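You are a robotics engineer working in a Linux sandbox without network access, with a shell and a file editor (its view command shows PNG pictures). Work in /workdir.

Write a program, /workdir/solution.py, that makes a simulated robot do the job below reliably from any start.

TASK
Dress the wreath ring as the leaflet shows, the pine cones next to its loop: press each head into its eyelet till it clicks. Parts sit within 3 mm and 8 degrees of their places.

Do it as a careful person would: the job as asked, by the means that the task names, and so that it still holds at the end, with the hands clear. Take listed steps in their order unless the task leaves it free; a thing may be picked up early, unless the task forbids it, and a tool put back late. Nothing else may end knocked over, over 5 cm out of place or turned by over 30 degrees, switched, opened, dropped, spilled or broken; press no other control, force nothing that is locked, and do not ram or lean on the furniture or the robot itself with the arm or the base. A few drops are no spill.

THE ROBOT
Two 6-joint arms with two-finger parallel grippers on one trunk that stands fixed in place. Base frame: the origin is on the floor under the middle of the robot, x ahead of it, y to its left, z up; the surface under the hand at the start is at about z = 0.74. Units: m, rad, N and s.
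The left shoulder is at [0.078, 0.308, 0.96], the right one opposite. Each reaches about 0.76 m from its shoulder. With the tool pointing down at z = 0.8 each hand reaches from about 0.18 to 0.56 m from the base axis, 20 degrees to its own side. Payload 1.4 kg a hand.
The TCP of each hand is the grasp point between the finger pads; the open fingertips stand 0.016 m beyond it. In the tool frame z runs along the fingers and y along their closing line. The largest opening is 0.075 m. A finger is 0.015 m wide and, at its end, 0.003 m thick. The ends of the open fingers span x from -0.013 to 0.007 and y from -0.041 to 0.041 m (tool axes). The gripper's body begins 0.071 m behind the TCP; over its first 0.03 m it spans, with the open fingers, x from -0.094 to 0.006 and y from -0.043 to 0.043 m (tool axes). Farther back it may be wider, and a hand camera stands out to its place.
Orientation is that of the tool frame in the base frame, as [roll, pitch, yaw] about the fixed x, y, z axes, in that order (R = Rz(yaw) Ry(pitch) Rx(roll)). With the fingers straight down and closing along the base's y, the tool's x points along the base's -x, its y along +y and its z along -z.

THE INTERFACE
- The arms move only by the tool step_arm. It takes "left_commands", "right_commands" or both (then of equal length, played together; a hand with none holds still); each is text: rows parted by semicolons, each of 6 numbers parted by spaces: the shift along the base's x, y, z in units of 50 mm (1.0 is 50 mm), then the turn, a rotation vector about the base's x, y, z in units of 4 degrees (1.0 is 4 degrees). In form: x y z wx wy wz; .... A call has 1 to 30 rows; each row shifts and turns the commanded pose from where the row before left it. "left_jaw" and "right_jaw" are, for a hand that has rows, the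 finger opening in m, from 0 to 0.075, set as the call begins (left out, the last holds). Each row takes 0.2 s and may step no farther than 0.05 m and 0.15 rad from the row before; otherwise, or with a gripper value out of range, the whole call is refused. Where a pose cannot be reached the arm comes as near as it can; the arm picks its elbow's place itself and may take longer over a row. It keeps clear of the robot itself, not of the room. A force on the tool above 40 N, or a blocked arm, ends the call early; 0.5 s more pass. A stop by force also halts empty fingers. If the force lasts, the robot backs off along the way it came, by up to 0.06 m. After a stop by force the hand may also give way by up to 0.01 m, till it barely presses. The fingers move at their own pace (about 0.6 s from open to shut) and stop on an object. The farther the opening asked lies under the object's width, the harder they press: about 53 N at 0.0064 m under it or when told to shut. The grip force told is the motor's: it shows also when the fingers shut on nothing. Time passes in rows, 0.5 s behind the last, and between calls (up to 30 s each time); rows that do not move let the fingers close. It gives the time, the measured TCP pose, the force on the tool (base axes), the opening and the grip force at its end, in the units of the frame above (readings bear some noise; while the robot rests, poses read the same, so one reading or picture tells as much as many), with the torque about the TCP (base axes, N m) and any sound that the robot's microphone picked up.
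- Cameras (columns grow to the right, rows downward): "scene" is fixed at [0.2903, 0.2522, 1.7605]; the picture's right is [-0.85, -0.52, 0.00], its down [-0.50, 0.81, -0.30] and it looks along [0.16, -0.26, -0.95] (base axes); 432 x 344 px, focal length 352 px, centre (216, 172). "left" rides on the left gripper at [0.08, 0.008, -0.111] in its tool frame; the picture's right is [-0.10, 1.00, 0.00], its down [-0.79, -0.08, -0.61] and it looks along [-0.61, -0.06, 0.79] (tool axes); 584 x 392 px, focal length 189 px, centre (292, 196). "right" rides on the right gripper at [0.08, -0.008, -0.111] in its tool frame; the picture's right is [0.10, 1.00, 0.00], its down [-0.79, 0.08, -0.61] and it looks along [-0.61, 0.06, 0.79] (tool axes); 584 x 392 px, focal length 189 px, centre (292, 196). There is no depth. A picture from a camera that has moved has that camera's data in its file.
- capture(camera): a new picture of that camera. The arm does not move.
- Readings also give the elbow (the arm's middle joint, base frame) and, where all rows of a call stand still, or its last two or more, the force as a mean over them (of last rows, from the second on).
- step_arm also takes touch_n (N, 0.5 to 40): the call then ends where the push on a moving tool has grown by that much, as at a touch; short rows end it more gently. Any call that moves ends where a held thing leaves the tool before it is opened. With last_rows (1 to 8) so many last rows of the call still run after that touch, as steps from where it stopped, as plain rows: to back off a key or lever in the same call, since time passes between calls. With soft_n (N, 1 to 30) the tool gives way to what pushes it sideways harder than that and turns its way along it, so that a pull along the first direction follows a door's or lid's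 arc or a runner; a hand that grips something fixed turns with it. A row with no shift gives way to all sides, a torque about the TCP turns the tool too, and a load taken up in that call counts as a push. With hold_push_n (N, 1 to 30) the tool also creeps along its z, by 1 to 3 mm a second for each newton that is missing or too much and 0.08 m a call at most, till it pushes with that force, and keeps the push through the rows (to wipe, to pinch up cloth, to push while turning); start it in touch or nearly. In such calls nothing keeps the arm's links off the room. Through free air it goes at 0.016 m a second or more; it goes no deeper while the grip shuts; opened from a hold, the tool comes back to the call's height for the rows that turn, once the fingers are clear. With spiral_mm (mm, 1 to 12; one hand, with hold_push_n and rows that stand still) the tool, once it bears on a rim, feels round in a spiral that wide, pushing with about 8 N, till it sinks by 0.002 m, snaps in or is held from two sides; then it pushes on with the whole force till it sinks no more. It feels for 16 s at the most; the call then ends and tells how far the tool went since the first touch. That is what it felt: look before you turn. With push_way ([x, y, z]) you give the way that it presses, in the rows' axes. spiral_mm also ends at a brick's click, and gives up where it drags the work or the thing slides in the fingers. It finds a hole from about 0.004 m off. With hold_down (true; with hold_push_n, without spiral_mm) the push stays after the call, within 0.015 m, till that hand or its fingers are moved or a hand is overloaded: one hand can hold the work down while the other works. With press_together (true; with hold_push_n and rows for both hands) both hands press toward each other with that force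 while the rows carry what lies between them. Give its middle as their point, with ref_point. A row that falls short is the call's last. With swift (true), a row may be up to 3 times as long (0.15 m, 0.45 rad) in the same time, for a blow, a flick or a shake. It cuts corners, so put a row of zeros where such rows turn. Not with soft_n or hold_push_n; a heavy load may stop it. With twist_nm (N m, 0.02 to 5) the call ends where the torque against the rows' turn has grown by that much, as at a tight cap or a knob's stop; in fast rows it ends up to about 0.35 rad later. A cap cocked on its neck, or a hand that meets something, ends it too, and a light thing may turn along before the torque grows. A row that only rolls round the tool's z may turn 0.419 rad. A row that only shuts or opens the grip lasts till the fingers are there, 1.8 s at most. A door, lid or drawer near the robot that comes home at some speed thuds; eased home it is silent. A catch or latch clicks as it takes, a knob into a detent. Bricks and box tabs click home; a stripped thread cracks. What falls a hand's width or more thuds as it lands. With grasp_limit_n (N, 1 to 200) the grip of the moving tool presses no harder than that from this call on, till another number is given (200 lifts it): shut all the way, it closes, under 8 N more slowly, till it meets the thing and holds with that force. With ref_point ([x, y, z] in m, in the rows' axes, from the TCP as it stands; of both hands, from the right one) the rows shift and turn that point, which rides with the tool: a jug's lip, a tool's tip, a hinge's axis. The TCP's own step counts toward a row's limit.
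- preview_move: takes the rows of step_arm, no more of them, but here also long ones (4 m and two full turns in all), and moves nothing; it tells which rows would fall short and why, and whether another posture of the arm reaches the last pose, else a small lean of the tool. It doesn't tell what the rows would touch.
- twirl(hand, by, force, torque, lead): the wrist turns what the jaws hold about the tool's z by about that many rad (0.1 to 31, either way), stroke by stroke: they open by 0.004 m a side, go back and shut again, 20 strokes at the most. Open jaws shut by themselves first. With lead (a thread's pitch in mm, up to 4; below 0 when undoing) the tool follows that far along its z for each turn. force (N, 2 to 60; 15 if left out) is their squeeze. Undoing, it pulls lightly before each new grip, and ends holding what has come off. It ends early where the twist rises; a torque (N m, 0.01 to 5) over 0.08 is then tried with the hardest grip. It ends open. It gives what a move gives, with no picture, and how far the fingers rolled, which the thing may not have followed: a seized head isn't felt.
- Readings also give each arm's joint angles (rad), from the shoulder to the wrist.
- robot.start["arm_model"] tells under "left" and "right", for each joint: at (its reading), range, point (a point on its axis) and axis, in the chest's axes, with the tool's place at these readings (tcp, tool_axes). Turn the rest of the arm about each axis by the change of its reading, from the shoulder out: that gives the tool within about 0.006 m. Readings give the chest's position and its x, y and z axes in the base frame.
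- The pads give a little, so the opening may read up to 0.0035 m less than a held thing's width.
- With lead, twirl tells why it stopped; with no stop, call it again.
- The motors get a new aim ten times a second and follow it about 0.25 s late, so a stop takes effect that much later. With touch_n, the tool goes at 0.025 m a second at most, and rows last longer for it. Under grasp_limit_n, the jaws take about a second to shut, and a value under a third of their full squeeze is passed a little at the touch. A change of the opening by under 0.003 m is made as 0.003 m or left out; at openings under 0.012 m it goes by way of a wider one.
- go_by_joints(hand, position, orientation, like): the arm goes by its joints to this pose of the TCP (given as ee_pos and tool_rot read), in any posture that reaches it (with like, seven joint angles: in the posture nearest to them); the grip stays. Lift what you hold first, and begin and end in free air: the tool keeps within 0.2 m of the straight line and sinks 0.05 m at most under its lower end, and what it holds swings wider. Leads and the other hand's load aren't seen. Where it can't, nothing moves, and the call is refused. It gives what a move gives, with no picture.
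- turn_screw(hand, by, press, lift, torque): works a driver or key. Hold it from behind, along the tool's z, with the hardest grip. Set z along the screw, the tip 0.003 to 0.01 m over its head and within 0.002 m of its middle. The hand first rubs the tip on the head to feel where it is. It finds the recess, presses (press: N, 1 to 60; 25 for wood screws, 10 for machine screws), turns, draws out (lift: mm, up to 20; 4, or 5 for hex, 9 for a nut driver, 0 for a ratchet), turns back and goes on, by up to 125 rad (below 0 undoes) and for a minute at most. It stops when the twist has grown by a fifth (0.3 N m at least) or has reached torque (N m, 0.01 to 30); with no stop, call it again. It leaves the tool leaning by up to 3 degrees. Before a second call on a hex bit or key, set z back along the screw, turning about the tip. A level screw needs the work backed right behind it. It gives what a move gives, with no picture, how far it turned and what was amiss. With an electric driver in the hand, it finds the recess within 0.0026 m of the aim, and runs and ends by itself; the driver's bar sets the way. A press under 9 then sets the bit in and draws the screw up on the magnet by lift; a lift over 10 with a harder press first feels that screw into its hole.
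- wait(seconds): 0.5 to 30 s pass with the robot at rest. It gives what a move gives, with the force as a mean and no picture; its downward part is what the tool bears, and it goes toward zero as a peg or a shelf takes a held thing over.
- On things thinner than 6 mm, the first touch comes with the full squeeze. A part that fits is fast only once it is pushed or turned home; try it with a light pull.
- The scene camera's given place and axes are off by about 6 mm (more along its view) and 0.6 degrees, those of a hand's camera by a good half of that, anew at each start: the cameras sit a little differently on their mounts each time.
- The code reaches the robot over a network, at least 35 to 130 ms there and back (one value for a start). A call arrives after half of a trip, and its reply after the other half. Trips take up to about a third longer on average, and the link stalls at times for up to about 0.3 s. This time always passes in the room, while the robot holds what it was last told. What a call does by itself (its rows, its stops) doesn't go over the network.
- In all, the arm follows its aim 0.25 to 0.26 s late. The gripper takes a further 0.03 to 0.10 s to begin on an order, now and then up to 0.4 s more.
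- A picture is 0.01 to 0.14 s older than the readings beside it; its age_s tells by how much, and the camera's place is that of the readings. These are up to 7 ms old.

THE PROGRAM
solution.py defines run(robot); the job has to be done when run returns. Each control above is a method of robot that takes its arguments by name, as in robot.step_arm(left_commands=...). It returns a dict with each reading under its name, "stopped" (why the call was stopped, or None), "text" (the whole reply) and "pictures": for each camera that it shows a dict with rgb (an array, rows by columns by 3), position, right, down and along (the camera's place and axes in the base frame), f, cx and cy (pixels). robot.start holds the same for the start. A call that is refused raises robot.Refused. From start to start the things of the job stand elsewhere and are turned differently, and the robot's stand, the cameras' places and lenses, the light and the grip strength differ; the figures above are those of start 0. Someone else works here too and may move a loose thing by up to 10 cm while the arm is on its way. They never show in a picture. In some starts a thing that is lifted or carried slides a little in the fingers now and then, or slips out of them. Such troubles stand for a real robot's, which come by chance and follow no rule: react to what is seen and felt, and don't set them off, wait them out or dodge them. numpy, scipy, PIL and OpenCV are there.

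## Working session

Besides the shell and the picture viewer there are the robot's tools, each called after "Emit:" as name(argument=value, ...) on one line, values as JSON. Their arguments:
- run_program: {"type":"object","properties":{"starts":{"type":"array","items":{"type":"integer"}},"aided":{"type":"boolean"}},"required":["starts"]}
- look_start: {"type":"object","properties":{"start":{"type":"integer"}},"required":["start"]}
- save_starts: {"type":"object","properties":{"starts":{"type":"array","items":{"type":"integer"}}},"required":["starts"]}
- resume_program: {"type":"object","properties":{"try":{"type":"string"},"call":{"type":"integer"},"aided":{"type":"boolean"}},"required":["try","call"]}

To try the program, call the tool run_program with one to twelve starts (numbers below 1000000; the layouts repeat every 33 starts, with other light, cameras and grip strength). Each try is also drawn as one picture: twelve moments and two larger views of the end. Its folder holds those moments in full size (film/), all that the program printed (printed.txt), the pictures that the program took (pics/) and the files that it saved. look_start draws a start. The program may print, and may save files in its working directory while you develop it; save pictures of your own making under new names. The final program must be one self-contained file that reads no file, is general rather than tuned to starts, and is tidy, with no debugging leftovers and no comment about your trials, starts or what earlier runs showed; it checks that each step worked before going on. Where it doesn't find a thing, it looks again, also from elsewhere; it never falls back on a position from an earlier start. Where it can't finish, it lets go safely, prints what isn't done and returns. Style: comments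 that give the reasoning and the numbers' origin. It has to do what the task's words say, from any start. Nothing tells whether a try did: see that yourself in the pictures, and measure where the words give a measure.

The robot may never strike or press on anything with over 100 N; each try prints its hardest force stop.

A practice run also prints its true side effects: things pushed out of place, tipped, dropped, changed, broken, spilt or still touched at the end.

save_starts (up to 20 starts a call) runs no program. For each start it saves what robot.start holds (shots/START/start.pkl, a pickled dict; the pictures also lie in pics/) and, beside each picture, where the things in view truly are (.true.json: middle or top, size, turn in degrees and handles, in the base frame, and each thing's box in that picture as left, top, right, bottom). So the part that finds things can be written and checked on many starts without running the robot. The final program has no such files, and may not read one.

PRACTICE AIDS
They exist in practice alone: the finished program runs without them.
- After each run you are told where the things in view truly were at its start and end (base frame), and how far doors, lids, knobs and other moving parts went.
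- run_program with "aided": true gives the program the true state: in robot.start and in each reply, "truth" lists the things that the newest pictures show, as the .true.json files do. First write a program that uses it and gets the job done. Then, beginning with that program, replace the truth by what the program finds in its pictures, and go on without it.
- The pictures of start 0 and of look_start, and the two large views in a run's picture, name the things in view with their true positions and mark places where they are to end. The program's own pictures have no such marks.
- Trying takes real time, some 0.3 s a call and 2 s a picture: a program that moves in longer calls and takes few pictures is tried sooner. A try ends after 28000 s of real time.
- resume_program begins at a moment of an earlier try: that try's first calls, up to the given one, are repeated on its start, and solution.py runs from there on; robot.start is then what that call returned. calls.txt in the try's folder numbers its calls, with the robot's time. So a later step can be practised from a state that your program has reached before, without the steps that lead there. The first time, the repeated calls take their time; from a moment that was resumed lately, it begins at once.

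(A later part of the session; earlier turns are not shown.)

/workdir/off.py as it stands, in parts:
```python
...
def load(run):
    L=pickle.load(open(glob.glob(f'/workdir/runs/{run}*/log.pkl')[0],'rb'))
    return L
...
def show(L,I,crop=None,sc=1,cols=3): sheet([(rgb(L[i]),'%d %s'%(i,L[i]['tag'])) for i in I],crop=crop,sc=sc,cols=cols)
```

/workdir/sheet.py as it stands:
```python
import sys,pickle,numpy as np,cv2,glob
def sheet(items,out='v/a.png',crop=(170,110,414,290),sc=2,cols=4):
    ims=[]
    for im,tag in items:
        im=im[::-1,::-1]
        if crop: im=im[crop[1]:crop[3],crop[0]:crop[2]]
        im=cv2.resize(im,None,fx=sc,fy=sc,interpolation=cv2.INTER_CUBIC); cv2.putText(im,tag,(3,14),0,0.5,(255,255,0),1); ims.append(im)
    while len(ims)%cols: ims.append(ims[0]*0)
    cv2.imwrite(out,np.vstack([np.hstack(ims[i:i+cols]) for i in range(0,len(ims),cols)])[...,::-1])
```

```bash
cd /workdir; sed -n 480,1000p core.py
```

```text
    def view(self, state=None):
        """The last picture's camera, moved by the errors of the joints and of its mount."""
        state = self.state if state is None else state
        place, axes, joint_axes, pivots = self.as_read
        place, axes = place + axes @ state[MOUNT][3:], axes @ turn(state[MOUNT][:3])
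        for axis, pivot, angle in list(zip(joint_axes, pivots, self.error(state)))[::-1]:
            r = turn(axis * angle)
            place, axes = pivot + r @ (place - pivot), r @ axes
        return View(self.picture, place, axes)

    def look(self):
        for _ in range(4):
            self.picture = picture = self.robot.capture(camera=self.hand)['pictures'][self.hand]
            # The camera rides 0.080 m off the tool's axis and 0.111 m behind the TCP.
            mount = self.reading[1].T @ (picture['position'] - self.reading[0])
            if np.linalg.norm(mount - [0.0803, 0.0078 * self.side, -0.1112]) < 0.0012:
                break
            note('moving', mount)
            self.read(self.robot.wait(seconds=0.5))      # the arm had not come to rest
        axes = nearest_rotation([picture['right'], picture['down'], picture['along']])
        self.as_read = (np.array(picture['position']), axes) + self.chain(self.q)[2:]
        # What was learnt about the posture's own errors fades as the posture changes.
        keep = 0.9 * np.exp(-np.linalg.norm(self.q - self.q_seen) / 0.5)
        self.q_seen = self.q
        self.state[LOCAL] *= keep
        self.cov[LOCAL] *= keep
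        self.cov[:, LOCAL] *= keep
        self.cov[LOCAL, LOCAL] += np.diag((1 - keep ** 2) * LOCAL_SD ** 2)
        rgb, view = picture['rgb'].astype(np.float32), self.view()
        if self.grey is None:
            self.grey = table_colour(rgb, view)
        return Shot(rgb, view, self.unhidden(view, rgb.shape[:2]), self.grey)

    def unhidden(self, view, shape):
        """Mask without the wedge-shaped fingers, the gripper's body and a held head."""
        mask, (place, axes), w = np.ones(shape, np.float32), self.pose(), self.width / 2
        finger = np.array([[0.005, w - 0.002, 0.018], [-0.008, w - 0.002, 0.019], [0.005, w + 0.006, 0.018],
                           [0.009, w - 0.002, -0.07], [0.009, w + 0.04, -0.045], [0.009, w + 0.04, -0.07],
                           [-0.06, w - 0.002, -0.07]])
        for mirror in (1, -1):
            view.paint(mask, place + finger * [1, mirror, 1] @ axes.T)
        mask[int(view.pixel(place + axes @ [-0.05, 0, -0.07])[1]):] = 0     # the picture is upside down
        if self.held:
            tip = place + axes @ self.tip
            view.paint(mask, head_body(self.held, tip + STEM * UP))
            view.paint(mask, tip + np.vstack([circle(0.0035), circle(0.0035, STEM)]))
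        return mask

    def survey(self, target, heading):
        """Look at a spot from 0.35 m up, so that all round it lies below the fingertips."""
        self.rise()
        self.go(at_height(target[:2] - 0.14 * ahead(heading)[:2], 1.02), tool(heading, 0.38), 0.04)
        return self.look()

    # -- the filter
    def expect_ring(self, ring, spread, turn_spread):
        self.state[RING] = ring
        self.cov[RING], self.cov[:, RING] = 0, 0
        self.cov[RING, RING] = np.diag([spread, spread, turn_spread]) ** 2

    def fit(self, numbers, pixels, noise, state, rounds):
        """Iterated Kalman update with eyelets seen at these pixels; outliers count less."""
        def misfit(x):
            return (self.view(x).pixel(eyelets(x[RING])[numbers]) - pixels).ravel() / noise
        prior = np.linalg.inv(self.cov)
        for i in range(rounds):
            e = misfit(state)
            jac = np.array([misfit(state + d) - e for d in 1e-6 * np.eye(len(state))]).T / 1e-6
            weight = 1 / np.sqrt(1 + (e / 2) ** 2) if i else np.ones(len(e))
            information = prior + jac.T @ (jac * weight[:, None])
            state = state - np.linalg.solve(information, prior @ (state - self.state) + jac.T @ (weight * e))
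        return state, np.linalg.inv(information), (state - self.state) @ prior @ (state - self.state)

    def see_ring(self, shot, seated, within):
        """Update the ring and the calibration; gives the eyelets seen, none if they do not fit."""
        holes = eyelets(self.state[RING])
        for k in seated:
            shot.view.paint(shot.clear, head_body(PATTERN[k], holes[k]))
        free = np.array([k for k in range(11) if k not in seated])
        pixels, scores = shot.eyelet_candidates(self.state[RING])
        best, best_value = None, 0
        for i in range(min(5, len(pixels))):
            # Pair one spot with its nearest eyelet and let the others follow.
            gaps = np.linalg.norm(holes[free] - shot.view.on_level(pixels[i], DECK), axis=1)
            if gaps.min() > within:
                continue
            state, numbers, spots = self.state, free[[gaps.argmin()]], [i]
            for tolerance in (0.012, 0.009, 0.006, 0.004):
                state, _, surprise = self.fit(numbers, pixels[spots], 0.5, state, 2)
                gaps = np.linalg.norm(self.view(state).on_level(pixels, DECK)[:, None]
                                      - eyelets(state[RING])[free], axis=2)
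                close = gaps.min(0) < tolerance
                numbers, spots = free[close], gaps.argmin(0)[close]
                if not close.any():
                    break
            value = np.minimum(scores[spots], 0.1).sum() - 0.002 * surprise
            if value > best_value:
                best, best_value = (state, numbers), value
            if len(numbers) >= min(len(free), 6):
                break
        if best is None:
            note('ring: no match')
            return []
        state, numbers = best
        view, holes = self.view(state), eyelets(state[RING])
        # Only eyelets seen at over 20 degrees, with the whole rim in view, are measured.
        plain = [k for k in free if sample(shot.clear, view.pixel(holes[k] + circle(0.007))).min() > 0.5
                 and unit(view.place - holes[k])[2] > 0.34]
        seen = {k: shot.eyelet_pixel(view, holes[k]) for k in plain if k in numbers}
        seen = {int(k): pixel for k, pixel in seen.items() if pixel is not None}
        if not seen or len(seen) < 0.55 * len(plain):
            note('ring: too few', list(seen), plain)
            return []
        state, cov, surprise = self.fit(list(seen), np.array(list(seen.values())), 0.25, state, 4)
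        note('ring', len(seen), len(plain), round(surprise), state[RING])
        if surprise > 60:
            return []
        self.state, self.cov = state, cov
        return list(seen)


# ---------------------------------------------------------------- the job
class Job:
    def __init__(self, robot):
        self.arms = [Arm(robot, 'left'), Arm(robot, 'right')]
        self.ring = np.array([0.52, 0.0, 0.0])     # only where the first look goes
        self.seated = []
        self.heads = {}                            # for each arm, (kind, place) on its board
        self.active = None

    def use(self, arm):
        """One arm works at a time; the other waits at its side."""
        if self.active not in (None, arm):
            self.active.park()
        self.active = arm

    # -- the ring
    def see_ring(self, arm, shot, within):
        seen = arm.see_ring(shot, self.seated, within)
        if seen:
            self.ring = arm.state[RING].copy()
        return seen

    def find_ring(self, arm):
        """Search from above, from several sides if need be."""
        for swing in (-0.3, 0.0, -0.6, 0.4, -0.3, 0.7):
            shot = arm.survey(self.ring, arm.bearing(self.ring) + swing * arm.side)
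            ring, place_score, turn_score = shot.find_ring(self.ring, self.seated)
            note('find_ring', ring, place_score, turn_score)
            if place_score > 0.45:
                self.ring = ring
                if turn_score > 0.15:
                    arm.expect_ring(ring, 0.03, 0.1)
                    return
        raise GiveUp('the ring was not found')

    def calibrate(self, arm):
        """Views of the eyelets in differing postures give the offsets of joints and camera."""
        self.find_ring(arm)
        # Heading, tilt, height and distance short of the ring's centre.
        for heading, tilt, z, back in ((0.5, 0.4, 0.94, 0.09), (1.1, 0.5, 0.87, 0.05), (0.1, 0.6, 0.85, 0.08),
                                       (0.6, 0.2, 0.86, 0.12), (0.55, TILT, 0.83, 0.06)):
            for _ in range(3):
                way = -heading * arm.side
                arm.go(at_height(arm.state[RING], z) - back * ahead(way), tool(way, tilt))
                if len(self.see_ring(arm, arm.look(), 0.04)) >= 3:
                    break
                self.find_ring(arm)

    def tow(self, arm, goal):
        """Draw the ring nearer with the shut fingers inside it."""
        arm.rise()
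        way = at_height(unit(goal - self.ring[:2]), 0)
        centre = at_height(self.ring, TABLE + 0.01)
        axes = tool(arm.bearing(centre), 0.35 if arm.distance(centre) < 0.58 else 0.55)
        start = centre + 0.015 * way - axes @ [0, 0, 0.016]
        arm.go(at_height(start, TRAVEL), axes, jaw=0.0)
        arm.go(start, axes, 0.02)
        note('hook', arm.pose()[0] - start, arm.reply[arm.hand + '_wrist_force'])
        # The fingertips meet the inner wall 0.059 m from the centre.
        arm.go(start + at_height(goal - self.ring[:2], 0) + 0.054 * way, axes, 0.008)
        note('towed', arm.pose()[0] + axes @ [0, 0, 0.016], arm.reply[arm.hand + '_wrist_force'])
        arm.go(arm.pose()[0] - 0.015 * way, axes)
        arm.rise()
        self.ring = np.r_[goal, self.ring[2]]

    def bring_within_reach(self, tasks):
        """Tow the ring if an eyelet of these (arm, eyelet) pairs is too far for its arm."""
        def excess(shift):
            return max(arm.distance(eyelets(self.ring)[k, :2] + shift) for arm, k in tasks) - GRIP_BACK - REACH
        for _ in range(3):
            if excess(0) < 0:
                return
            shifts = sorted(grid(0.2, 0.005).reshape(-1, 2), key=np.linalg.norm)
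            goal = self.ring[:2] + next(shift for shift in shifts if excess(shift) < -0.015)
            arm = min(self.arms, key=lambda a: a.distance(self.ring) - 0.03 * (a is self.active))
            self.use(arm)
            note('tow', self.ring, goal)
            self.tow(arm, goal)
            self.find_ring(arm)

    # -- picking
    def survey_board(self, arm, swing=0.0):
        """List the heads on this arm's side."""
        known = [xy for _, xy in self.heads.get(arm, [])]
        middle = np.mean(known, 0) if known else np.array([0.52, 0.26 * arm.side])
        shot = arm.survey(middle, arm.bearing(middle) + swing)
        found = [(score, kind, xy) for kind in STEPS for xy, score in shot.find_heads(kind, middle, 0.24)]
        heads = []
        for score, kind, xy in sorted(found, key=lambda f: -f[0]):
            on_wood = shot.mean(shot.likely('wood'), at_height(xy, DECK)[None] + circle(0.033)[None])[0]
            if (on_wood > 0.25 and xy[1] * arm.side > 0 and np.linalg.norm(xy - self.ring[:2]) > 0.14
                    and all(np.linalg.norm(xy - other) > 0.04 for _, other in heads)):
                heads.append((kind, xy))
                note('head', kind, xy, round(score, 2), round(on_wood, 2))
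            else:
                on_wood > 0.1 and note('no head', kind, xy, round(score, 2), round(on_wood, 2))
        self.heads[arm] = heads

    def grip_pose(self, arm, xy):
        heading = arm.bearing(xy)
        place = at_height(xy, GRIP_HEIGHT) - GRIP_BACK * ahead(heading)
        # Beyond the easy reach, each further centimetre takes 0.04 rad more lean.
        return place, tool(heading, TILT + np.clip(4 * (arm.distance(place) - REACH - 0.01), 0, 0.2))

    def try_pick(self, arm, kind, xy):
        """Take the head expected at xy; False if it is not there, or not any more."""
        arm.rise()
        place, axes = self.grip_pose(arm, xy)
        back = max(arm.distance(place) - REACH + 0.01, 0.01) * ahead(arm.bearing(xy))
        arm.go(at_height(place, TRAVEL) - back, axes, jaw=0.068)
        xy, score = arm.look().find_head(kind, xy, 0.025)
        note('high', xy, score)
        if score < 0.25:
            return False
        place, axes = self.grip_pose(arm, xy)
        arm.go(place + 0.035 * UP, axes)
        arm.go(place, axes, 0.012)
        for _ in range(3):
            off = arm.pose()[0] - place
            if not arm.in_step or (np.linalg.norm(off[:2]) < 0.003 and abs(off[2]) < 0.0018):
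                break
            note('settle', off * 1e3)
            arm.go(place, axes)
        # The board may have been shifted while the hand came down.
        seen, score = arm.look().find_head(kind, xy, 0.025)
        note('at', (seen - xy) * 1e3, score, (arm.pose()[0] - place) * 1e3)
        # Seen this flat, the distance ahead is far less certain than that to the side.
        off = turn(-arm.bearing(xy) * UP) @ at_height(seen - xy, 0)
        if score < 0.25 or abs(off[0] - 0.004) > 0.018 or abs(off[1]) > 0.008 or np.linalg.norm(arm.pose()[0] - place) > 0.008:
            return False
        arm.jaws(0.0)
        if not 0.032 < arm.width < 0.054:
            arm.jaws(0.068)
            return False
        place, axes = arm.pose()
        arm.held, arm.tip, arm.upright = kind, axes.T @ (at_height(xy, DECK - STEM) - place), axes.T @ UP
        arm.go(place + 0.03 * UP, axes, 0.008)
        self.gauge(arm)
        return True

    def pick(self, arm, kind):
        for swing in (0.0, 0.0, 0.4, -0.4, 0.0, 0.0):
            places = [xy for k, xy in self.heads[arm] if k == kind]
            if places:
                xy = min(places, key=arm.distance)
                if self.try_pick(arm, kind, xy):
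                    self.heads[arm] = [head for head in self.heads[arm] if head[1] is not xy]
                    return
            self.survey_board(arm, swing)
        raise GiveUp('no %s could be picked' % kind)

    def gauge(self, arm):
        """Measure the stem's end: it lies where its sight line meets its known level."""
        shot = arm.look()
        tip = arm.point(arm.tip)[0]
        pixel, score = shot.find_stem(tip, 16)
        place, axes = arm.pose()
        sight, up = shot.view.ray(pixel), axes @ arm.upright
        end = shot.view.place + sight * ((tip - shot.view.place) @ up) / (sight @ up)
        note('stem', arm.held, pixel, round(score, 2), turn(-arm.bearing(tip) * UP) @ (end - tip) * 1e3, arm.width)
        if score > 0.3:
            arm.tip = axes.T @ (end - place)
        return score > 0.3

    # -- placing
    def heading_for(self, arm, k):
        """A heading that keeps the fingers off the neighbours and the eyelet in sight."""
        holes = eyelets(self.ring)

        def cost(heading):
            total = ((heading - arm.bearing(holes[k])) / 0.6) ** 2
            for n in self.seated:
                forward, side, _ = turn(-heading * UP) @ (holes[n] - holes[k])
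                # At the heads' rims an opened finger spans these stretches ahead and aside.
                gap = np.hypot(forward - np.clip(forward, -0.02, 0.005),
                               abs(side) - np.clip(abs(side), 0.024, 0.042)) - 0.024
                total += (max(0.004 - gap, 0) / 0.002) ** 2
                if -0.07 < forward < 0:
                    total += (max(0.029 - abs(side), 0) / 0.006) ** 2
            return total
        return min(arm.bearing(holes[k]) + np.arange(-0.9, 0.91, 0.05), key=cost)

    def carry(self, arm, tip_place, heading, step=0.03):
        """Bring the stem's end to a place, the stem upright."""
        axes = tool(heading, 0) @ np.diag([-1.0, 1.0, -1.0]) @ np.array(
            [np.cross([0, 1, 0], arm.upright) / np.hypot(*arm.upright[::2]),
             unit(np.array([0, 1, 0]) - arm.upright[1] * arm.upright), arm.upright])
        arm.go(tip_place - axes @ arm.tip, axes, step)

    def line_up(self, arm, target):
        """Aim with the wrist alone, whose jerks move the stem by under a millimetre.

        The last stretch is made by the shoulder alone: the other joints then stick, so the
        stem follows a known arc however the shoulder jerks.
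        """
        for _ in range(6):
            tip, motion = arm.point(arm.tip)
            arc = motion[:, SHOULDER] / motion[2, SHOULDER]
            miss = (target - tip + arc * (tip[2] - target[2]))[:2]
            if np.linalg.norm(miss) < 0.0006:
                break
            effect = (motion - np.outer(arc, motion[2]))[:2, WRIST]
            change = np.zeros(6)
            change[WRIST] = np.linalg.solve(effect, miss)
            change[WRIST] *= np.linalg.norm(effect, axis=0) * abs(change[WRIST]) > 0.0004
            q0 = arm.q
            arm.drive(arm.q + change + FRICTION * np.sign(change))
            note('want', change[WRIST] * 1e3, 'got', (arm.q - q0) * 1e3)
        note('aim', _, miss * 1e3, (tip[2] - DECK) * 1e3)

    def depth(self, arm):
        return DECK - arm.point(arm.tip)[0][2]

    def land(self, arm):
        """Lower the stem with a few newtons at most; True if it sinks into a hole."""
        for depth in (0.006, 0.012):
            tip, motion = arm.point(arm.tip)
            change = np.zeros(6)
            change[SHOULDER] = (DECK - depth - tip[2]) / motion[2, SHOULDER]
            change += FRICTION * np.sign(change)
            arm.drive(*[arm.q + change * t for t in (0.5, 0.8, 1)])
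            note('land', self.depth(arm) * 1e3)
            if self.depth(arm) > 0.0045:
                return True
        return False

    def press(self, arm):
        """Push straight down till the stem snaps home.

        The joints are springs of very unequal stiffness, so a plain downward command would
        lean the head over.  Each joint is wound up by its own share of the force instead.
        """
        for force in (14, 18, 22, 26, 30, 34):
            wind = arm.point(arm.tip)[1].T @ (-force * UP) / STIFFNESS
            ramp = np.linspace(0, 1, int(force / 5.5) + 2)
            arm.drive(*[arm.q + wind * t for t in np.r_[ramp[1:], 1, ramp[::-1]]])
            note('press', force, arm.snapped, self.depth(arm) * 1e3)
            if arm.snapped:
                return True
        return False

    def place(self, arm, k):
        arm.snapped = False
        for attempt in range(8):
            arm.rise()
            heading = self.heading_for(arm, k)
            # Through the ring's middle the stem is seen against the bare table.
            self.carry(arm, at_height(self.ring, 0.83) - 0.11 * ahead(heading), heading)
            self.gauge(arm)
            self.carry(arm, eyelets(self.ring)[k] + 0.07 * UP - 0.01 * ahead(heading), heading)
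            arm.expect_ring(self.ring, 0.008, 0.04)
            if k not in self.see_ring(arm, arm.look(), 0.022):
                self.find_ring(arm)
                continue
            self.carry(arm, eyelets(self.ring)[k] + 0.013 * UP + 0.003 * ahead(heading), heading, 0.02)
            if not self.see_ring(arm, arm.look(), 0.006):
                note('hover: not seen')
            hole = eyelets(self.ring)[k]
            self.line_up(arm, hole)
            if self.land(arm):
                place, axes = arm.pose()
                arm.go(hole - 0.012 * UP - axes @ arm.tip, axes, 0.004)
                if self.press(arm):
                    self.seated.append(k)
                    arm.held = None
                    arm.jaws(arm.width + 0.012)
                    arm.rise()
                    return
            else:
                # It stands on the ring, which tells the level of its end.
                arm.look()
                arm.tip = arm.tip + arm.upright * (self.depth(arm) - 0.001)
        raise GiveUp('the %s did not snap in' % PATTERN[k])

    def tasks(self):
        """(arm, eyelet) for all that is left: heads on the left go to the eyelets on the left."""
        tasks = []
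        for kind in STEPS:
            holes = sorted((k for k in range(11) if PATTERN[k] == kind and k not in self.seated),
                           key=lambda k: -eyelets(self.ring)[k, 1])
            arms = [arm for arm in self.arms for head, _ in self.heads[arm] if head == kind]
            tasks += sorted(zip(arms, holes), key=lambda task: task[0] is not self.active)
        return tasks

    def work(self):
        for arm in self.arms:
            arm.park()
        for arm in self.arms:
            self.use(arm)
            self.calibrate(arm)
            self.survey_board(arm)
        while self.tasks():
            self.bring_within_reach(self.tasks())
            arm, k = self.tasks()[0]
            self.use(arm)
            note('TASK', arm.hand, k, PATTERN[k])
            try:
                arm.snapped = False
                self.pick(arm, PATTERN[k])
                self.place(arm, k)
            except Dropped:
                note('DROPPED')
                arm.held = None
                if arm.snapped:
                    self.seated.append(k)
                    continue
                arm.survey(arm.pose()[0], arm.bearing(arm.pose()[0]))
                raise GiveUp('dropped')


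def run(robot):
    job = Job(robot)
    try:
        job.work()
    except GiveUp as trouble:
        print('Stopped:', trouble)
    for arm in job.arms:
        arm.park()
    missing = [PATTERN[k] for k in range(11) if k not in job.seated]
    print('Not pressed in: ' + ', '.join(missing) if missing else 'All eleven heads have snapped in.')
```

```bash
cd /workdir; cat devwrap.py; cat off.py; cat mk.sh; tail -60 runs/016_start2/notes.txt
```

```text
import pickle as _pk, traceback as _tb, sys as _sys
np.set_printoptions(suppress=True, linewidth=170, precision=4)
_LOG=[]; _T=[0]; _F=open('notes.txt','w'); _J=[None]
def note(*w):
    w=[np.round(x,4 if np.abs(x).max()<0.9 else 1) if isinstance(x,(np.ndarray,float,np.floating)) else x for x in w]
    print('%5.1f #%d'%(_T[0],len(_LOG)-1),*w,file=_F,flush=True)
_look=Arm.look; _read=Arm.read; _run=run; _init=Job.__init__
def read(self,reply):
    _read(self,reply); _T[0]=reply['time']
    if reply.get('heard') or 'heard:' in reply['text']: note('HEARD',[l for l in reply['text'].split('\n') if 'heard' in l])
class _R:
    def __init__(s,r): s.r=r; s.start=r.start; s.Refused=r.Refused; s.truth=None; s.n=0
    def __getattr__(s,k):
        def f(**a):
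            s.n+=1; r=getattr(s.r,k)(**a)
            if k=='capture': s.truth=r.get('truth')
            return r
        return f
def look(self):
    shot=_look(self); fr=_sys._getframe(1); p=dict(self.picture); p['rgb']=cv2.imencode('.png',p['rgb'])[1]
    st={k:(v.copy() if isinstance(v,np.ndarray) else v) for k,v in self.__dict__.items() if k not in('robot','picture','reply')}
    _LOG.append(dict(tag=fr.f_code.co_name,t=_T[0],call=self.robot.n,arm=st,pic=p,truth=self.robot.truth,seated=list(_J[0].seated),ring=_J[0].ring.copy()))
    return shot
def init(self,robot): _J[0]=self; _init(self,robot)
Arm.look=look; Arm.read=read; Job.__init__=init
def run(robot):
    try: _run(_R(robot))
    except Exception: note(_tb.format_exc()); print(_tb.format_exc()[-300:])
    finally: _pk.dump(_LOG,open('log.pkl','wb'))
import pickle,glob,numpy as np,cv2,core
from core import *
from sheet import sheet
np.set_printoptions(suppress=True, linewidth=170, precision=4)
def load(run):
    L=pickle.load(open(glob.glob(f'/workdir/runs/{run}*/log.pkl')[0],'rb'))
    return L
def rgb(l): return cv2.imdecode(l['pic']['rgb'],1)
def restore(l):
    a=Arm.__new__(Arm); a.__dict__.update({k:(v.copy() if isinstance(v,np.ndarray) else v) for k,v in l['arm'].items()}); a.picture=dict(l['pic']); v=a.view(); im=rgb(l).astype(np.float32)
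    return a,Shot(im,v,a.unhidden(v,im.shape[:2]),a.grey)
def show(L,I,crop=None,sc=1,cols=3): sheet([(rgb(L[i]),'%d %s'%(i,L[i]['tag'])) for i in I],crop=crop,sc=sc,cols=cols)
cd /workdir; cat core.py devwrap.py > solution.py; python3 -c "import ast;ast.parse(open('solution.py').read())"
371.1 #78 aim 5 [-0.4761  0.2238] 12.1
372.3 #78 land 3.2
373.6 #78 land 7.6
376.8 #78 press 14 False 9.1
379.4 #78 press 18 False 8.5
382.3 #78 press 22 False 8.5
385.3 #78 press 26 False 8.7
388.9 #78 press 30 False 8.1
392.7 #78 press 34 False 8.6
395.9 #79 stem rose [295.1 161.1] 0.57 [16.2 -2.7 -1.4] 0.0456
397.7 #80 ring: no match
400.4 #81 find_ring [0.5809 0.1284 0.733 ] 0.4347 0.0285
401.9 #82 find_ring [0.6 0.1 2. ] 0.499 0.1903
405.5 #83 stem rose [296.4 150.8] 0.62 [-11.7  12.9  -0.1] 0.0456
405.5 #83 unreachable [0.6511 0.1473 0.8623] 0.559
408.5 #83 stop stopped in row 12 (right hand): the arm was blocked (hand on something outside); the commanded pose is now the measured one
408.5 #83 moving [ 0.0793 -0.008  -0.1134]
409.6 #84 ring: no match
409.6 #84 unreachable [0.4219 0.0325 0.865 ] 0.051
412.9 #84 unreachable [ 0.5 -0.   1. ] 0.0854
416.1 #85 find_ring [0.5149 0.1929 0.0698] 0.8005 0.0667
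416.1 #85 unreachable [0.4 0.1 1. ] 0.1685
418.7 #86 find_ring [0.5 0.1 1.6] 0.4478 0.0962
418.7 #86 unreachable [0.3947 0.0592 0.865 ] 0.0283
421.2 #86 unreachable [0.5 0.1 1. ] 0.1429
423.8 #86 moving [ 0.0812 -0.0074 -0.11  ]
425.0 #87 find_ring [ 0.5169  0.1664 -0.8727] 0.658 0.0685
425.0 #87 unreachable [0.45   0.0235 0.865 ] 0.09
427.7 #87 unreachable [0.4 0.1 1. ] 0.0729
430.9 #88 find_ring [ 0.5164  0.1814 -0.8727] 0.8379 0.0173
430.9 #88 unreachable [0.5 0.1 1. ] 0.0809
434.0 #89 find_ring [0.5 0.2 1.3] 0.7403 0.0096
434.0 #89 unreachable [0.4 0.2 1. ] 0.2893
437.6 #90 find_ring [ 0.5114  0.1869 -0.4887] 0.6431 0.2991
437.6 #90 unreachable [0.3423 0.1079 0.865 ] 0.1172
442.2 #91 stem rose [299.7 148.6] 0.89 [-2.7  2.3  0. ] 0.0456
443.4 #92 ring: no match
443.4 #92 unreachable [0.5 0.1 1. ] 0.0878
446.2 #93 find_ring [ 0.5979  0.2114 -0.5236] 0.4959 0.0678
446.2 #93 unreachable [0.5 0.1 1. ] 0.269
449.2 #93 moving [ 0.0814 -0.0076 -0.1095]
450.3 #94 find_ring [0.5 0.2 1.8] 0.4566 0.0812
450.3 #94 unreachable [0.4081 0.0286 0.865 ] 0.1061
452.5 #94 unreachable [0.5 0.1 1. ] 0.233
455.5 #94 moving [ 0.0815 -0.0075 -0.1098]
456.6 #95 find_ring [ 0.5064  0.1714 -0.7679] 0.8199 0.8894
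459.2 #95 moving [ 0.0784 -0.0075 -0.112 ]
460.4 #96 stem rose [300.7 147.8] 0.65 [-2.5  0.8 -0. ] 0.0453
461.6 #97 ring 2 2 12 [ 0.4974  0.1614 -0.8221]
463.3 #98 ring 2 2 13 [ 0.4955  0.1584 -0.8238]
463.3 #98 aim 0 [0.107  0.4799] 7.3
464.7 #98 land 4.3
465.9 #98 land 5.7
468.9 #98 press 14 False 8.2
471.4 #98 press 18 False 8.3
474.4 #98 press 22 False 8.6
477.4 #98 press 26 False 8.8
480.8 #98 press 30 False 8.5
483.1 #98 stop stopped in row 10 (right hand): the arm was blocked (hand on something outside); the commanded pose is now the measured one
483.1 #98 press 34 False 10.0
```

```bash
cd /workdir; grep -n "TASK" runs/016_start2/notes.txt; awk '$1>300 && $1<396' runs/016_start2/notes.txt | cut -c1-170; cat > t.py <<'E'
from off import *
L=load('016')
for i in range(60,82):
    l=L[i]; tr=l['truth']
    s=[(t['name'] if 'name' in t else None) for t in tr] if tr else None
    if i==60: print(tr[0] if tr else None); print(s)
E
python3 t.py
```

```text
30: 59.5 #14 TASK right 10 cone
47: 95.8 #20 TASK left 0 cone
65:127.3 #26 TASK left 1 succulent
84:161.6 #32 TASK left 4 succulent
100:192.1 #38 TASK left 6 succulent
124:240.0 #48 TASK right 9 succulent
140:270.7 #54 TASK right 5 rose
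162:308.9 #60 TASK right 8 rose
302.8 #60 press 22 False 10.8
305.8 #60 HEARD ['heard: snap']
305.8 #60 press 26 True 12.7
308.9 #60 TASK right 8 rose
311.4 #61 high [ 0.463 -0.2  ] 0.5753
313.9 #61 settle [-3.6 -4.5 -1.2]
314.7 #61 settle [-0.2 -3.4  0.8]
315.5 #61 settle [-0.5 -3.5 -0. ]
316.3 #62 at [-6. -4.] 0.4505 [-0.8 -2.8  0. ]
319.6 #63 stem rose [296.4 152.1] 0.81 [1.5 0.4 0. ] 0.0456
322.7 #64 stem rose [296.5 151.5] 0.77 [-0.9  0.2  0. ] 0.0456
324.4 #65 ring 4 4 1 [ 0.4905 -0.0021  0.0293]
326.0 #66 ring 2 2 1 [ 0.4908 -0.0021  0.03  ]
327.1 #66 want [-21.3  -0. ] got [ -4.4  -1.2   0.2 -11.5  -6.8  -0.3]
327.8 #66 want [-9.9 -4.3] got [ -4.5  -0.1   0.2  -6.1 -13.8  -0. ]
328.6 #66 want [-4.1 -0. ] got [-4.3  0.4  0.2 -5.3 -4.2 -0.7]
329.4 #66 want [ 0.  -8.1] got [ -3.5   0.5  -1.1   4.  -17.8  -1.4]
329.4 #66 aim 4 [0.469  0.0778] 17.4
330.6 #66 land 2.1
331.7 #66 land 2.6
335.0 #68 stem rose [296.5 151.4] 0.78 [-3.2  0.9  0. ] 0.0456
336.7 #69 ring 4 4 0 [ 0.4913 -0.0027  0.0278]
338.3 #70 ring 2 2 3 [ 0.4919 -0.0031  0.0271]
339.3 #70 want [-25.5  -5.7] got [ -6.8  -1.1  -1.9 -16.6 -20.8  -0.2]
340.1 #70 want [-6.2  4.1] got [-5.3 -0.   2.1 -4.  -1.  -0.9]
340.9 #70 want [-5.3 -8.4] got [ -5.6   0.1   3.3  -4.7 -22.8  -2. ]
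341.7 #70 want [-5.4 -0. ] got [-3.2 -0.6  0.8 -2.  -3.2 -0. ]
342.5 #70 want [-4.8 -4.9] got [ -3.4   0.1   5.2  -8.3 -13.9   0.6]
343.3 #70 want [-3.7  0. ] got [-4.6 -0.3  0.3 -1.5 -6.5 -0.4]
343.3 #70 aim 5 [0.7696 0.1783] 14.4
344.4 #70 land 0.4073
345.6 #70 land 1.0
349.1 #72 stem rose [296.4 151.5] 0.75 [ 0.5971 -0.0804 -0.0021] 0.0456
350.9 #73 ring 4 4 0 [ 0.4912 -0.0029  0.0284]
352.5 #74 ring 2 2 2 [ 0.4915 -0.003   0.0289]
353.6 #74 want [-20.4  -7.1] got [ -5.3  -0.6   0.1 -14.2 -18.6  -1. ]
354.3 #74 want [-6.5 -2.2] got [-4.3  0.3 -1.   1.4 -9.5  0.5]
355.1 #74 want [-6.8 -3.2] got [ -4.9  -0.7   0.5  -0.6 -15.3  -1.5]
355.9 #74 want [-7.3 -0. ] got [ -6.    0.7   1.3 -13.3  -9.1  -0.9]
356.8 #74 want [ 4.  -6.8] got [ -7.4  -0.2   3.8   7.  -20.5  -1.1]
357.5 #74 want [-9.1 -5.2] got [ -9.6  -0.8   1.9  -8.2 -23.3  -1.7]
357.5 #74 aim 5 [1.4 1.6] 10.6
358.7 #74 land 0.2069
359.9 #74 land 0.4341
363.6 #76 stem rose [296.5 151.4] 0.76 [-0.0109 -0.1578 -0.0016] 0.0456
365.3 #77 ring 4 4 0 [ 0.491  -0.0029  0.0281]
367.0 #78 ring 2 2 1 [ 0.4914 -0.0031  0.0278]
367.9 #78 want [-26.   -6.2] got [ -6.1  -2.3   4.2 -27.5 -19.5  -1.7]
368.7 #78 want [-3.9  0. ] got [-7.2  0.5  2.2 -8.2 -6.6  0.2]
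369.5 #78 want [ 0.  -9.6] got [ -7.1   0.1   2.   -2.3 -23.4  -1.7]
370.3 #78 want [ 0.  -4.4] got [ -6.2  -0.6  -0.7   2.6 -15.4  -1.8]
371.1 #78 want [-2.3 -5.1] got [ -4.8  -0.1   3.7  -9.3 -15.7  -1.1]
371.1 #78 aim 5 [-0.4761  0.2238] 12.1
372.3 #78 land 3.2
373.6 #78 land 7.6
376.8 #78 press 14 False 9.1
379.4 #78 press 18 False 8.5
382.3 #78 press 22 False 8.5
385.3 #78 press 26 False 8.7
388.9 #78 press 30 False 8.1
392.7 #78 press 34 False 8.6
395.9 #79 stem rose [295.1 161.1] 0.57 [16.2 -2.7 -1.4] 0.0456
{'name': 'wreath ring', 'centre': [0.518, 0.0, 0.753], 'size': [0.283, 0.312, 0.026], 'yaw': -89.0, 'tilt': 0, 'foot_top_z': [0.74, 0.766]}
['wreath ring', 'cream rose', 'teal succulent', 'red berry cluster', 'cream rose', 'teal succulent', 'pine cone', 'pine cone', 'teal succulent', 'cream rose', 'red berry cluster', 'teal succulent', 'drilled board', 'small leaf ring', 'drilled board', 'medium petal ring']
```

```bash
cd /workdir; awk '$1>238 && $1<310' runs/016_start2/notes.txt | cut -c1-150; ls runs/016_start2; sed -n '225,275p' runs/016_start2/calls.txt | cut -c1-200
```

```text
240.0 #48 TASK right 9 succulent
241.8 #49 high [ 0.463 -0.278] 0.8092
244.1 #50 at [3. 0.] 0.6353 [-2.2 -0.4 -0.2]
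247.6 #51 stem succulent [292. 155.] 0.77 [ 0.9 -0.7 -0. ] 0.0477
251.3 #52 stem succulent [291.9 154.3] 0.78 [-1.3  0.3  0. ] 0.0477
253.3 #53 ring 4 4 1 [ 0.4928 -0.0014  0.0298]
254.9 #54 ring 2 2 0 [ 0.4927 -0.0014  0.0294]
256.0 #54 want [-21.1 -16.1] got [ -5.3  -1.4   0.  -20.9 -29.1  -0.7]
256.7 #54 want [-0.   7.6] got [-3.7 -1.   5.2 -1.4  3.   0.9]
257.5 #54 want [-4.9 -5.4] got [ -3.4   1.8  -1.6  -4.2 -16.2  -0.9]
257.5 #54 aim 3 [-0.0818 -0.2861] 12.2
258.7 #54 land 5.4
262.0 #54 press 14 False 9.6
264.6 #54 press 18 False 10.6
267.6 #54 HEARD ['heard: snap']
267.6 #54 press 22 True 12.2
270.7 #54 TASK right 5 rose
272.9 #55 high [ 0.382 -0.205] 0.4995
275.2 #55 settle [-5.  -2.   1.2]
276.0 #55 settle [-0.4 -0.2  2.1]
276.8 #56 at [-6. -6.] 0.3873 [-1.3 -0.8  1.4]
280.3 #57 stem rose [292.6 151.2] 0.79 [ 1.6 -0.6 -0. ] 0.0471
284.0 #58 stem rose [292.7 149.9] 0.87 [-1.6 -1.7 -0. ] 0.0471
285.8 #59 ring 2 3 1 [ 0.4899 -0.0024  0.0172]
287.4 #60 ring 2 2 2 [ 0.4902 -0.0014  0.0162]
288.4 #60 want [-28.5   2.6] got [ -3.1  -2.6   1.5 -17.    2.5  -0.2]
289.2 #60 want [-13.   0.] got [-3.9  1.3 -0.6 -8.2 -4.8 -2.7]
290.0 #60 want [-3.9 -0. ] got [-4.2 -0.1  1.9 -1.9 -3.4 -0.7]
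290.8 #60 want [-5.2 -6.4] got [ -3.3  -1.    2.2   1.2 -10.1  -0.1]
291.6 #60 want [-9.9 -3.7] got [  0.1   0.9   1.6 -11.1  -4.8   1. ]
291.6 #60 aim 5 [ 0.3992 -0.116 ] 14.4
292.7 #60 land 2.1
293.9 #60 land 8.7
297.2 #60 press 14 False 10.6
299.8 #60 press 18 False 10.5
302.8 #60 press 22 False 10.8
305.8 #60 HEARD ['heard: snap']
305.8 #60 press 26 True 12.7
308.9 #60 TASK right 8 rose
calls.txt
film
film.png
log.pkl
notes.txt
pics
printed.txt
solution.py
225 280.3 s step_arm
226 280.4 s capture
227 281.6 s step_arm
228 284.0 s step_arm
229 284.1 s capture
230 285.8 s step_arm
231 285.9 s capture
232 287.4 s step_arm
233 287.5 s capture
234 288.4 s step_arm
235 289.2 s step_arm
236 290.0 s step_arm
237 290.8 s step_arm
238 291.6 s step_arm
239 292.7 s step_arm
240 293.9 s step_arm
241 295.1 s step_arm
242 297.2 s step_arm
243 299.8 s step_arm
244 302.8 s step_arm
245 305.8 s step_arm
246 307.4 s step_arm
247 308.9 s step_arm
248 311.4 s step_arm
249 311.5 s capture
250 312.8 s step_arm
251 313.9 s step_arm
252 314.7 s step_arm
253 315.5 s step_arm
254 316.3 s step_arm
255 316.3 s capture
256 318.0 s step_arm
257 319.6 s step_arm
258 319.6 s capture
259 320.9 s step_arm
260 322.7 s step_arm
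261 322.8 s capture
262 324.4 s step_arm
263 324.5 s capture
264 326.0 s step_arm
265 326.1 s capture
266 327.1 s step_arm
267 327.8 s step_arm
268 328.6 s step_arm
269 329.4 s step_arm
270 330.6 s step_arm
271 331.7 s step_arm
272 331.8 s capture
273 333.4 s step_arm
274 335.0 s step_arm
275 335.0 s capture
```

```bash
cd /workdir; cat > t.py <<'E'
from off import *
L=load('016')
for i in range(60,84):
    l=L[i]; tr=l['truth']
    r=[t for t in tr if t['name']=='wreath ring'] if tr else []
    print(i,l['tag'],l['call'],round(l['t']),[(t['centre'],t['yaw'],t['tilt']) for t in r], [(t['centre'],t['tilt']) for t in tr if t['name']=='cream rose'])
show(L,[66,67,70,71,74,75,78,79,80],crop=(172,130,412,320),sc=2,cols=3)
E
python3 t.py
```

```text
60 place 233 287 [([0.518, 0.0, 0.753], -89.0, 0)] [([0.6, 0.247, 0.766], 0), ([0.399, -0.002, 0.792], 1), ([0.473, -0.197, 0.766], 0)]
61 try_pick 249 311 [([0.517, -0.001, 0.753], -88.0, 0)] [([0.6, 0.247, 0.766], 0), ([0.4, -0.004, 0.767], 0), ([0.473, -0.197, 0.766], 0)]
62 try_pick 255 316 [([0.517, -0.001, 0.753], -88.0, 0)] [([0.6, 0.247, 0.766], 0), ([0.4, -0.004, 0.767], 0), ([0.473, -0.197, 0.766], 0)]
63 gauge 258 320 [([0.517, -0.001, 0.753], -88.0, 0)] [([0.6, 0.247, 0.766], 0), ([0.4, -0.004, 0.767], 0), ([0.474, -0.198, 0.8], 6)]
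64 gauge 261 323 [([0.517, -0.001, 0.753], -88.0, 0)] [([0.6, 0.247, 0.766], 0), ([0.4, -0.004, 0.767], 0), ([0.398, -0.05, 0.85], 6)]
65 place 263 324 [([0.517, -0.001, 0.753], -88.0, 0)] [([0.6, 0.247, 0.766], 0), ([0.4, -0.004, 0.767], 0), ([0.505, -0.109, 0.853], 6)]
66 place 265 326 [([0.517, -0.001, 0.753], -88.0, 0)] [([0.6, 0.247, 0.766], 0), ([0.4, -0.004, 0.767], 0), ([0.519, -0.104, 0.797], 6)]
67 place 272 332 [([0.517, -0.001, 0.753], -88.0, 0)] [([0.6, 0.247, 0.766], 0), ([0.4, -0.004, 0.767], 0), ([0.516, -0.106, 0.78], 9)]
68 gauge 275 335 [([0.517, -0.001, 0.753], -88.0, 0)] [([0.6, 0.247, 0.766], 0), ([0.4, -0.004, 0.767], 0), ([0.396, -0.052, 0.85], 6)]
69 place 277 337 [([0.517, -0.001, 0.753], -88.0, 0)] [([0.6, 0.247, 0.766], 0), ([0.4, -0.004, 0.767], 0), ([0.511, -0.108, 0.85], 6)]
70 place 279 338 [([0.517, -0.001, 0.753], -88.0, 0)] [([0.6, 0.247, 0.766], 0), ([0.4, -0.004, 0.767], 0), ([0.521, -0.104, 0.793], 6)]
71 place 288 346 [([0.517, -0.001, 0.753], -88.0, 0)] [([0.6, 0.247, 0.766], 0), ([0.4, -0.004, 0.767], 0), ([0.522, -0.11, 0.78], 10)]
72 gauge 291 349 [([0.517, -0.001, 0.753], -88.0, 0)] [([0.6, 0.247, 0.766], 0), ([0.4, -0.004, 0.767], 0), ([0.402, -0.052, 0.848], 6)]
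73 place 293 351 [([0.517, -0.001, 0.753], -88.0, 0)] [([0.6, 0.247, 0.766], 0), ([0.4, -0.004, 0.767], 0), ([0.511, -0.108, 0.849], 6)]
74 place 295 352 [([0.517, -0.001, 0.753], -88.0, 0)] [([0.6, 0.247, 0.766], 0), ([0.4, -0.004, 0.767], 0), ([0.52, -0.105, 0.789], 6)]
75 place 304 360 [([0.517, -0.001, 0.753], -88.0, 0)] [([0.6, 0.247, 0.766], 0), ([0.4, -0.004, 0.767], 0), ([0.52, -0.109, 0.78], 12)]
76 gauge 307 364 [([0.517, -0.001, 0.753], -88.0, 0)] [([0.6, 0.247, 0.766], 0), ([0.4, -0.004, 0.767], 0), ([0.401, -0.051, 0.85], 6)]
77 place 309 365 [([0.517, -0.001, 0.753], -88.0, 0)] [([0.6, 0.247, 0.766], 0), ([0.4, -0.004, 0.767], 0), ([0.509, -0.109, 0.849], 6)]
78 place 311 367 [([0.517, -0.001, 0.753], -88.0, 0)] [([0.6, 0.247, 0.766], 0), ([0.4, -0.004, 0.767], 0), ([0.519, -0.105, 0.79], 6)]
79 gauge 328 396 [([0.395, 0.027, 0.788], -97.0, 15)] [([0.6, 0.247, 0.766], 0), ([0.282, 0.047, 0.811], 15), ([0.385, -0.069, 0.831], 6)]
80 place 330 398 [([0.5, -0.034, 0.791], -99.0, 15)] [([0.6, 0.247, 0.766], 0), ([0.387, -0.009, 0.814], 15), ([0.486, -0.13, 0.834], 6)]
81 survey 333 400 [([0.379, -0.038, 0.942], -73.0, 27)] [([0.6, 0.247, 0.766], 0), ([0.271, -0.053, 0.986], 27), ([0.411, -0.123, 0.998], 17)]
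82 survey 335 402 [([0.383, -0.005, 0.931], -95.0, 30)] [([0.6, 0.247, 0.766], 0), ([0.277, 0.025, 0.972], 30), ([0.381, -0.092, 0.993], 18)]
83 gauge 337 406 [([0.513, 0.147, 0.764], -136.0, 5)] [([0.623, 0.248, 0.774], 49), ([0.431, 0.23, 0.782], 5), ([0.464, 0.103, 0.851], 6)]
```

View /workdir/v/a.png

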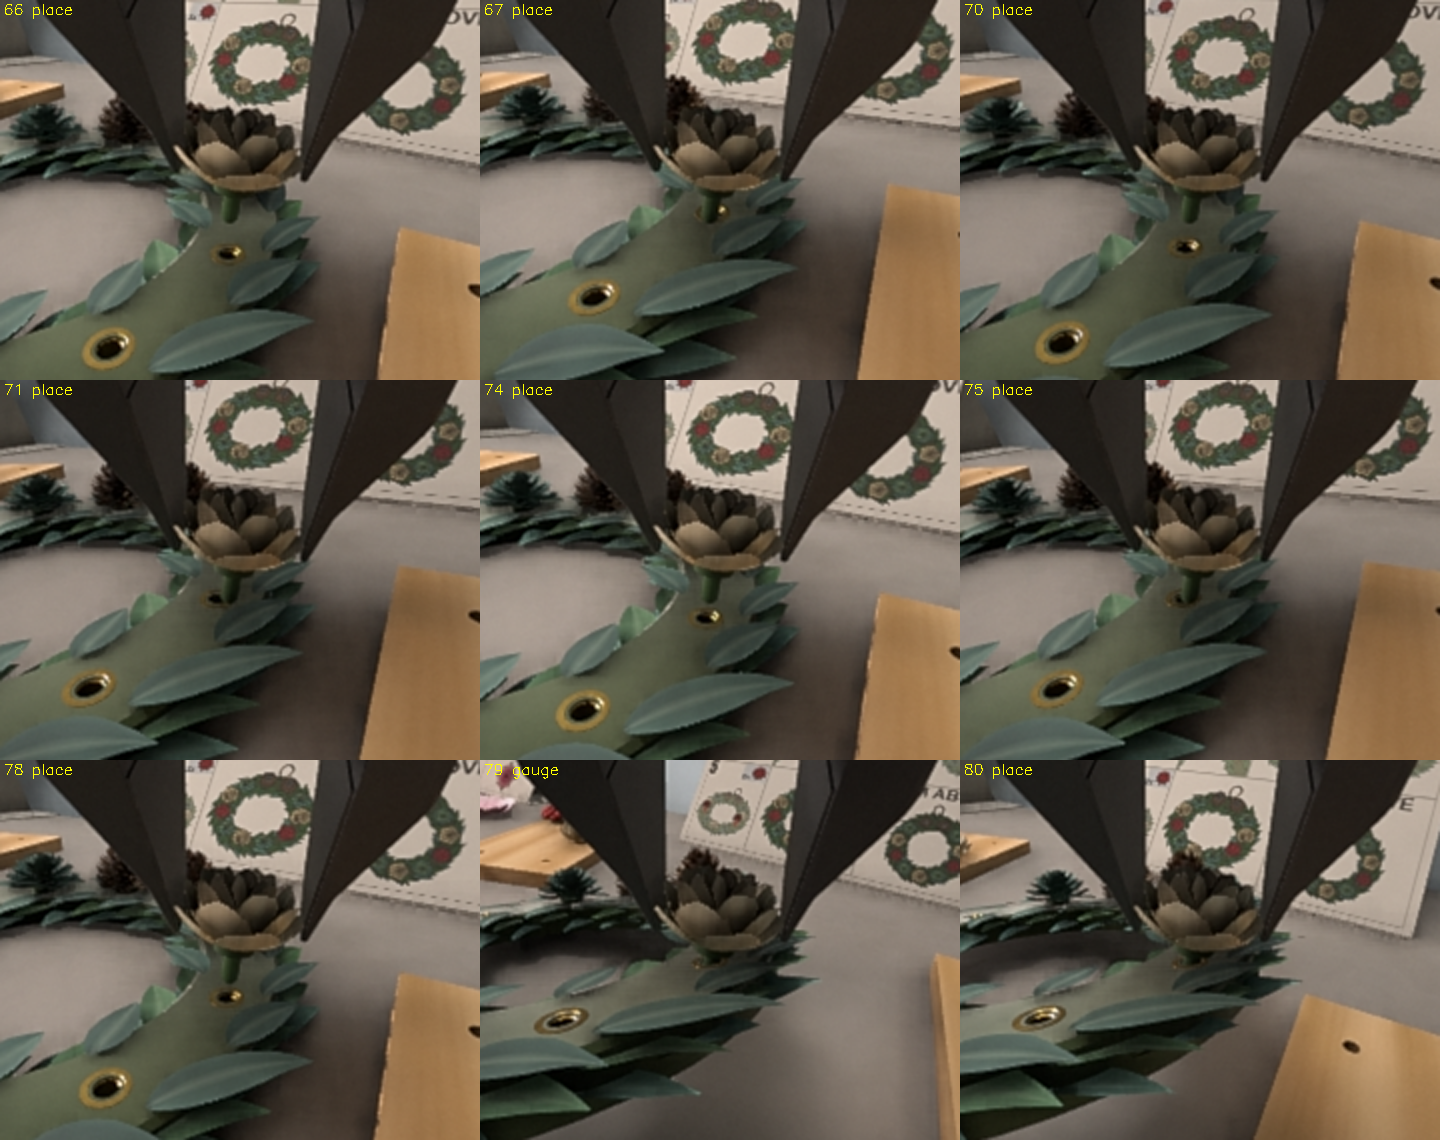

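```bash
cd /workdir; grep -E "TASK|want|stop|unreach|tow|hook|aim|land" runs/016_start2/notes.txt | awk '$1<240' | cut -c1-120; grep -n go_by runs/016_start2/calls.txt
```

```text
 43.9 #13 tow [0.5403 0.0086 0.0463] [ 0.4853 -0.0064]
 51.8 #13 hook [-0.0025 -0.0007 -0.0034] [-3.3, -1.9, 0.2]
 55.1 #13 towed [ 0.4357 -0.018   0.7583] [3.3, 2.0, 0.1]
 59.5 #14 TASK right 10 cone
 77.0 #20 want [-13.8  -8.7] got [ -2.1  -3.3   6.3 -15.8 -18.2   0.6]
 77.7 #20 want [-3.6  3.4] got [-1.5  1.8  6.4 -9.2  1.  -1.1]
 77.7 #20 aim 2 [-0.1349  0.4708] 13.2
 78.9 #20 land -0.1616
 80.1 #20 land 5.4
 95.8 #20 TASK left 0 cone
112.4 #26 want [-7.1 -7.8] got [ -0.7  -1.7   4.8 -15.7  -5.7  -1.3]
113.2 #26 want [ 4.4 -2.5] got [-1.3  3.7  0.5  4.4 -6.7  1.6]
113.9 #26 want [-0.   4.6] got [-0.1 -2.1  7.4 -2.9  7.2 -0.2]
114.7 #26 want [-4.6 -2.9] got [  0.3  -1.8   4.1 -11.1  -2.6   0.8]
115.5 #26 want [2.8 0. ] got [0.6 1.2 0.  5.7 2.  0.1]
116.2 #26 want [-3. -0.] got [-0.1  1.5 -3.7 -0.6 -2.5 -1.5]
116.2 #26 aim 5 [ 0.4986 -0.4607] 5.8
117.4 #26 land 7.0
127.3 #26 TASK left 1 succulent
146.0 #32 want [-16.9  -2.4] got [  0.3  -0.3 -15.6  -4.1  -3.7   1.8]
146.8 #32 want [5.2 2.6] got [  1.4   2.6 -17.7  24.1  10.7  -0.4]
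147.5 #32 want [ 0.  -8.2] got [ -0.4  -0.3 -10.4   3.7 -11.1  -2.7]
148.3 #32 want [9. 0.] got [-0.6 -1.5 -9.5 20.1  0.8  1.1]
148.3 #32 aim 4 [0.1506 0.019 ] 20.9
149.5 #32 land 5.3
161.6 #32 TASK left 4 succulent
178.2 #38 want [-15.5  -4.6] got [-1.4  0.2 -2.1 -7.1 -9.6  0.5]
179.0 #38 want [-5.2  5.2] got [ 0.2  0.1 -1.4 -3.7  7.1  0.2]
179.0 #38 aim 2 [-0.2613 -0.142 ] 12.4
180.2 #38 land 4.8
192.1 #38 TASK left 6 succulent
210.7 #44 want [-5.9 -0. ] got [-3.3 -1.  -7.2  2.2 -1.2 -0.2]
210.7 #44 aim 1 [-0.0374  0.3133] 14.0
211.8 #44 land -0.4546
213.0 #44 land -0.4136
220.9 #48 want [-5.  -8.9] got [ -3.7  -2.  -11.2   0.1 -14.9   0.2]
221.7 #48 want [9.5 6.1] got [-0.7  0.7 -1.4 16.8  8.5 -0.5]
222.5 #48 want [-6.  -2.6] got [-1.1  0.  -6.6 -2.4 -4.  -0.1]
223.3 #48 want [5. 0.] got [-0.9 -0.1 -9.4 18.5 -1.2 -1.5]
223.3 #48 aim 4 [ 0.0921 -0.5181] 17.1
224.5 #48 land 5.3
1:1 0.8 s go_by_joints
3:3 3.2 s go_by_joints
343:343 412.9 s go_by_joints
395:395 486.3 s go_by_joints
```

```bash
cd /workdir; cat > solution.py <<'E'
import numpy as np
from scipy.spatial.transform import Rotation as R
np.set_printoptions(suppress=True,precision=1,linewidth=150)
def run(robot):
    r=robot.wait(seconds=0.5)
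    def pose(r): return np.array(r['right_ee_pos']),R.from_euler('xyz',r['right_tool_rot'])
    def J(r): return np.array(r['right_joint angles'])*1e3
    print(r['text'][:900])
    p,o=pose(r); q=J(r)
    r=robot.go_by_joints(hand='right',position=list(p),orientation=r['right_tool_rot'],like=r['right_joint angles'])
    print(r['text'][:400])
    cp,co=p,o
    print('gbj',(pose(r)[0]-p)*1e3,J(r)-q)
    def to(p,o):
        nonlocal cp,co
        row=np.r_[(p-cp)/0.05,(o*co.inv()).as_rotvec()/np.radians(4)]; cp,co=p,o
        return robot.step_arm(right_commands=' '.join('%.5f'%v for v in row))
    def probe(r):
        for i in range(3):
            p,o=pose(r); q=J(r); r=to(p,o); print('  hold',(pose(r)[0]-p)*1e3,J(r)-q)
        return r
    r=probe(r)
    p0,o0=pose(r)
    for rep in range(3):
        for i in range(6):
            to(p0+[0,0,0.04],o0); to(p0+[-0.04,0.02,0.05],R.from_rotvec([0,0,0.1])*o0); to(p0+[0,0,0.04],o0); r=to(p0,o0)
        print('back',(pose(r)[0]-p0)*1e3)
        r=probe(r)
E
```

```text
(no output)
```

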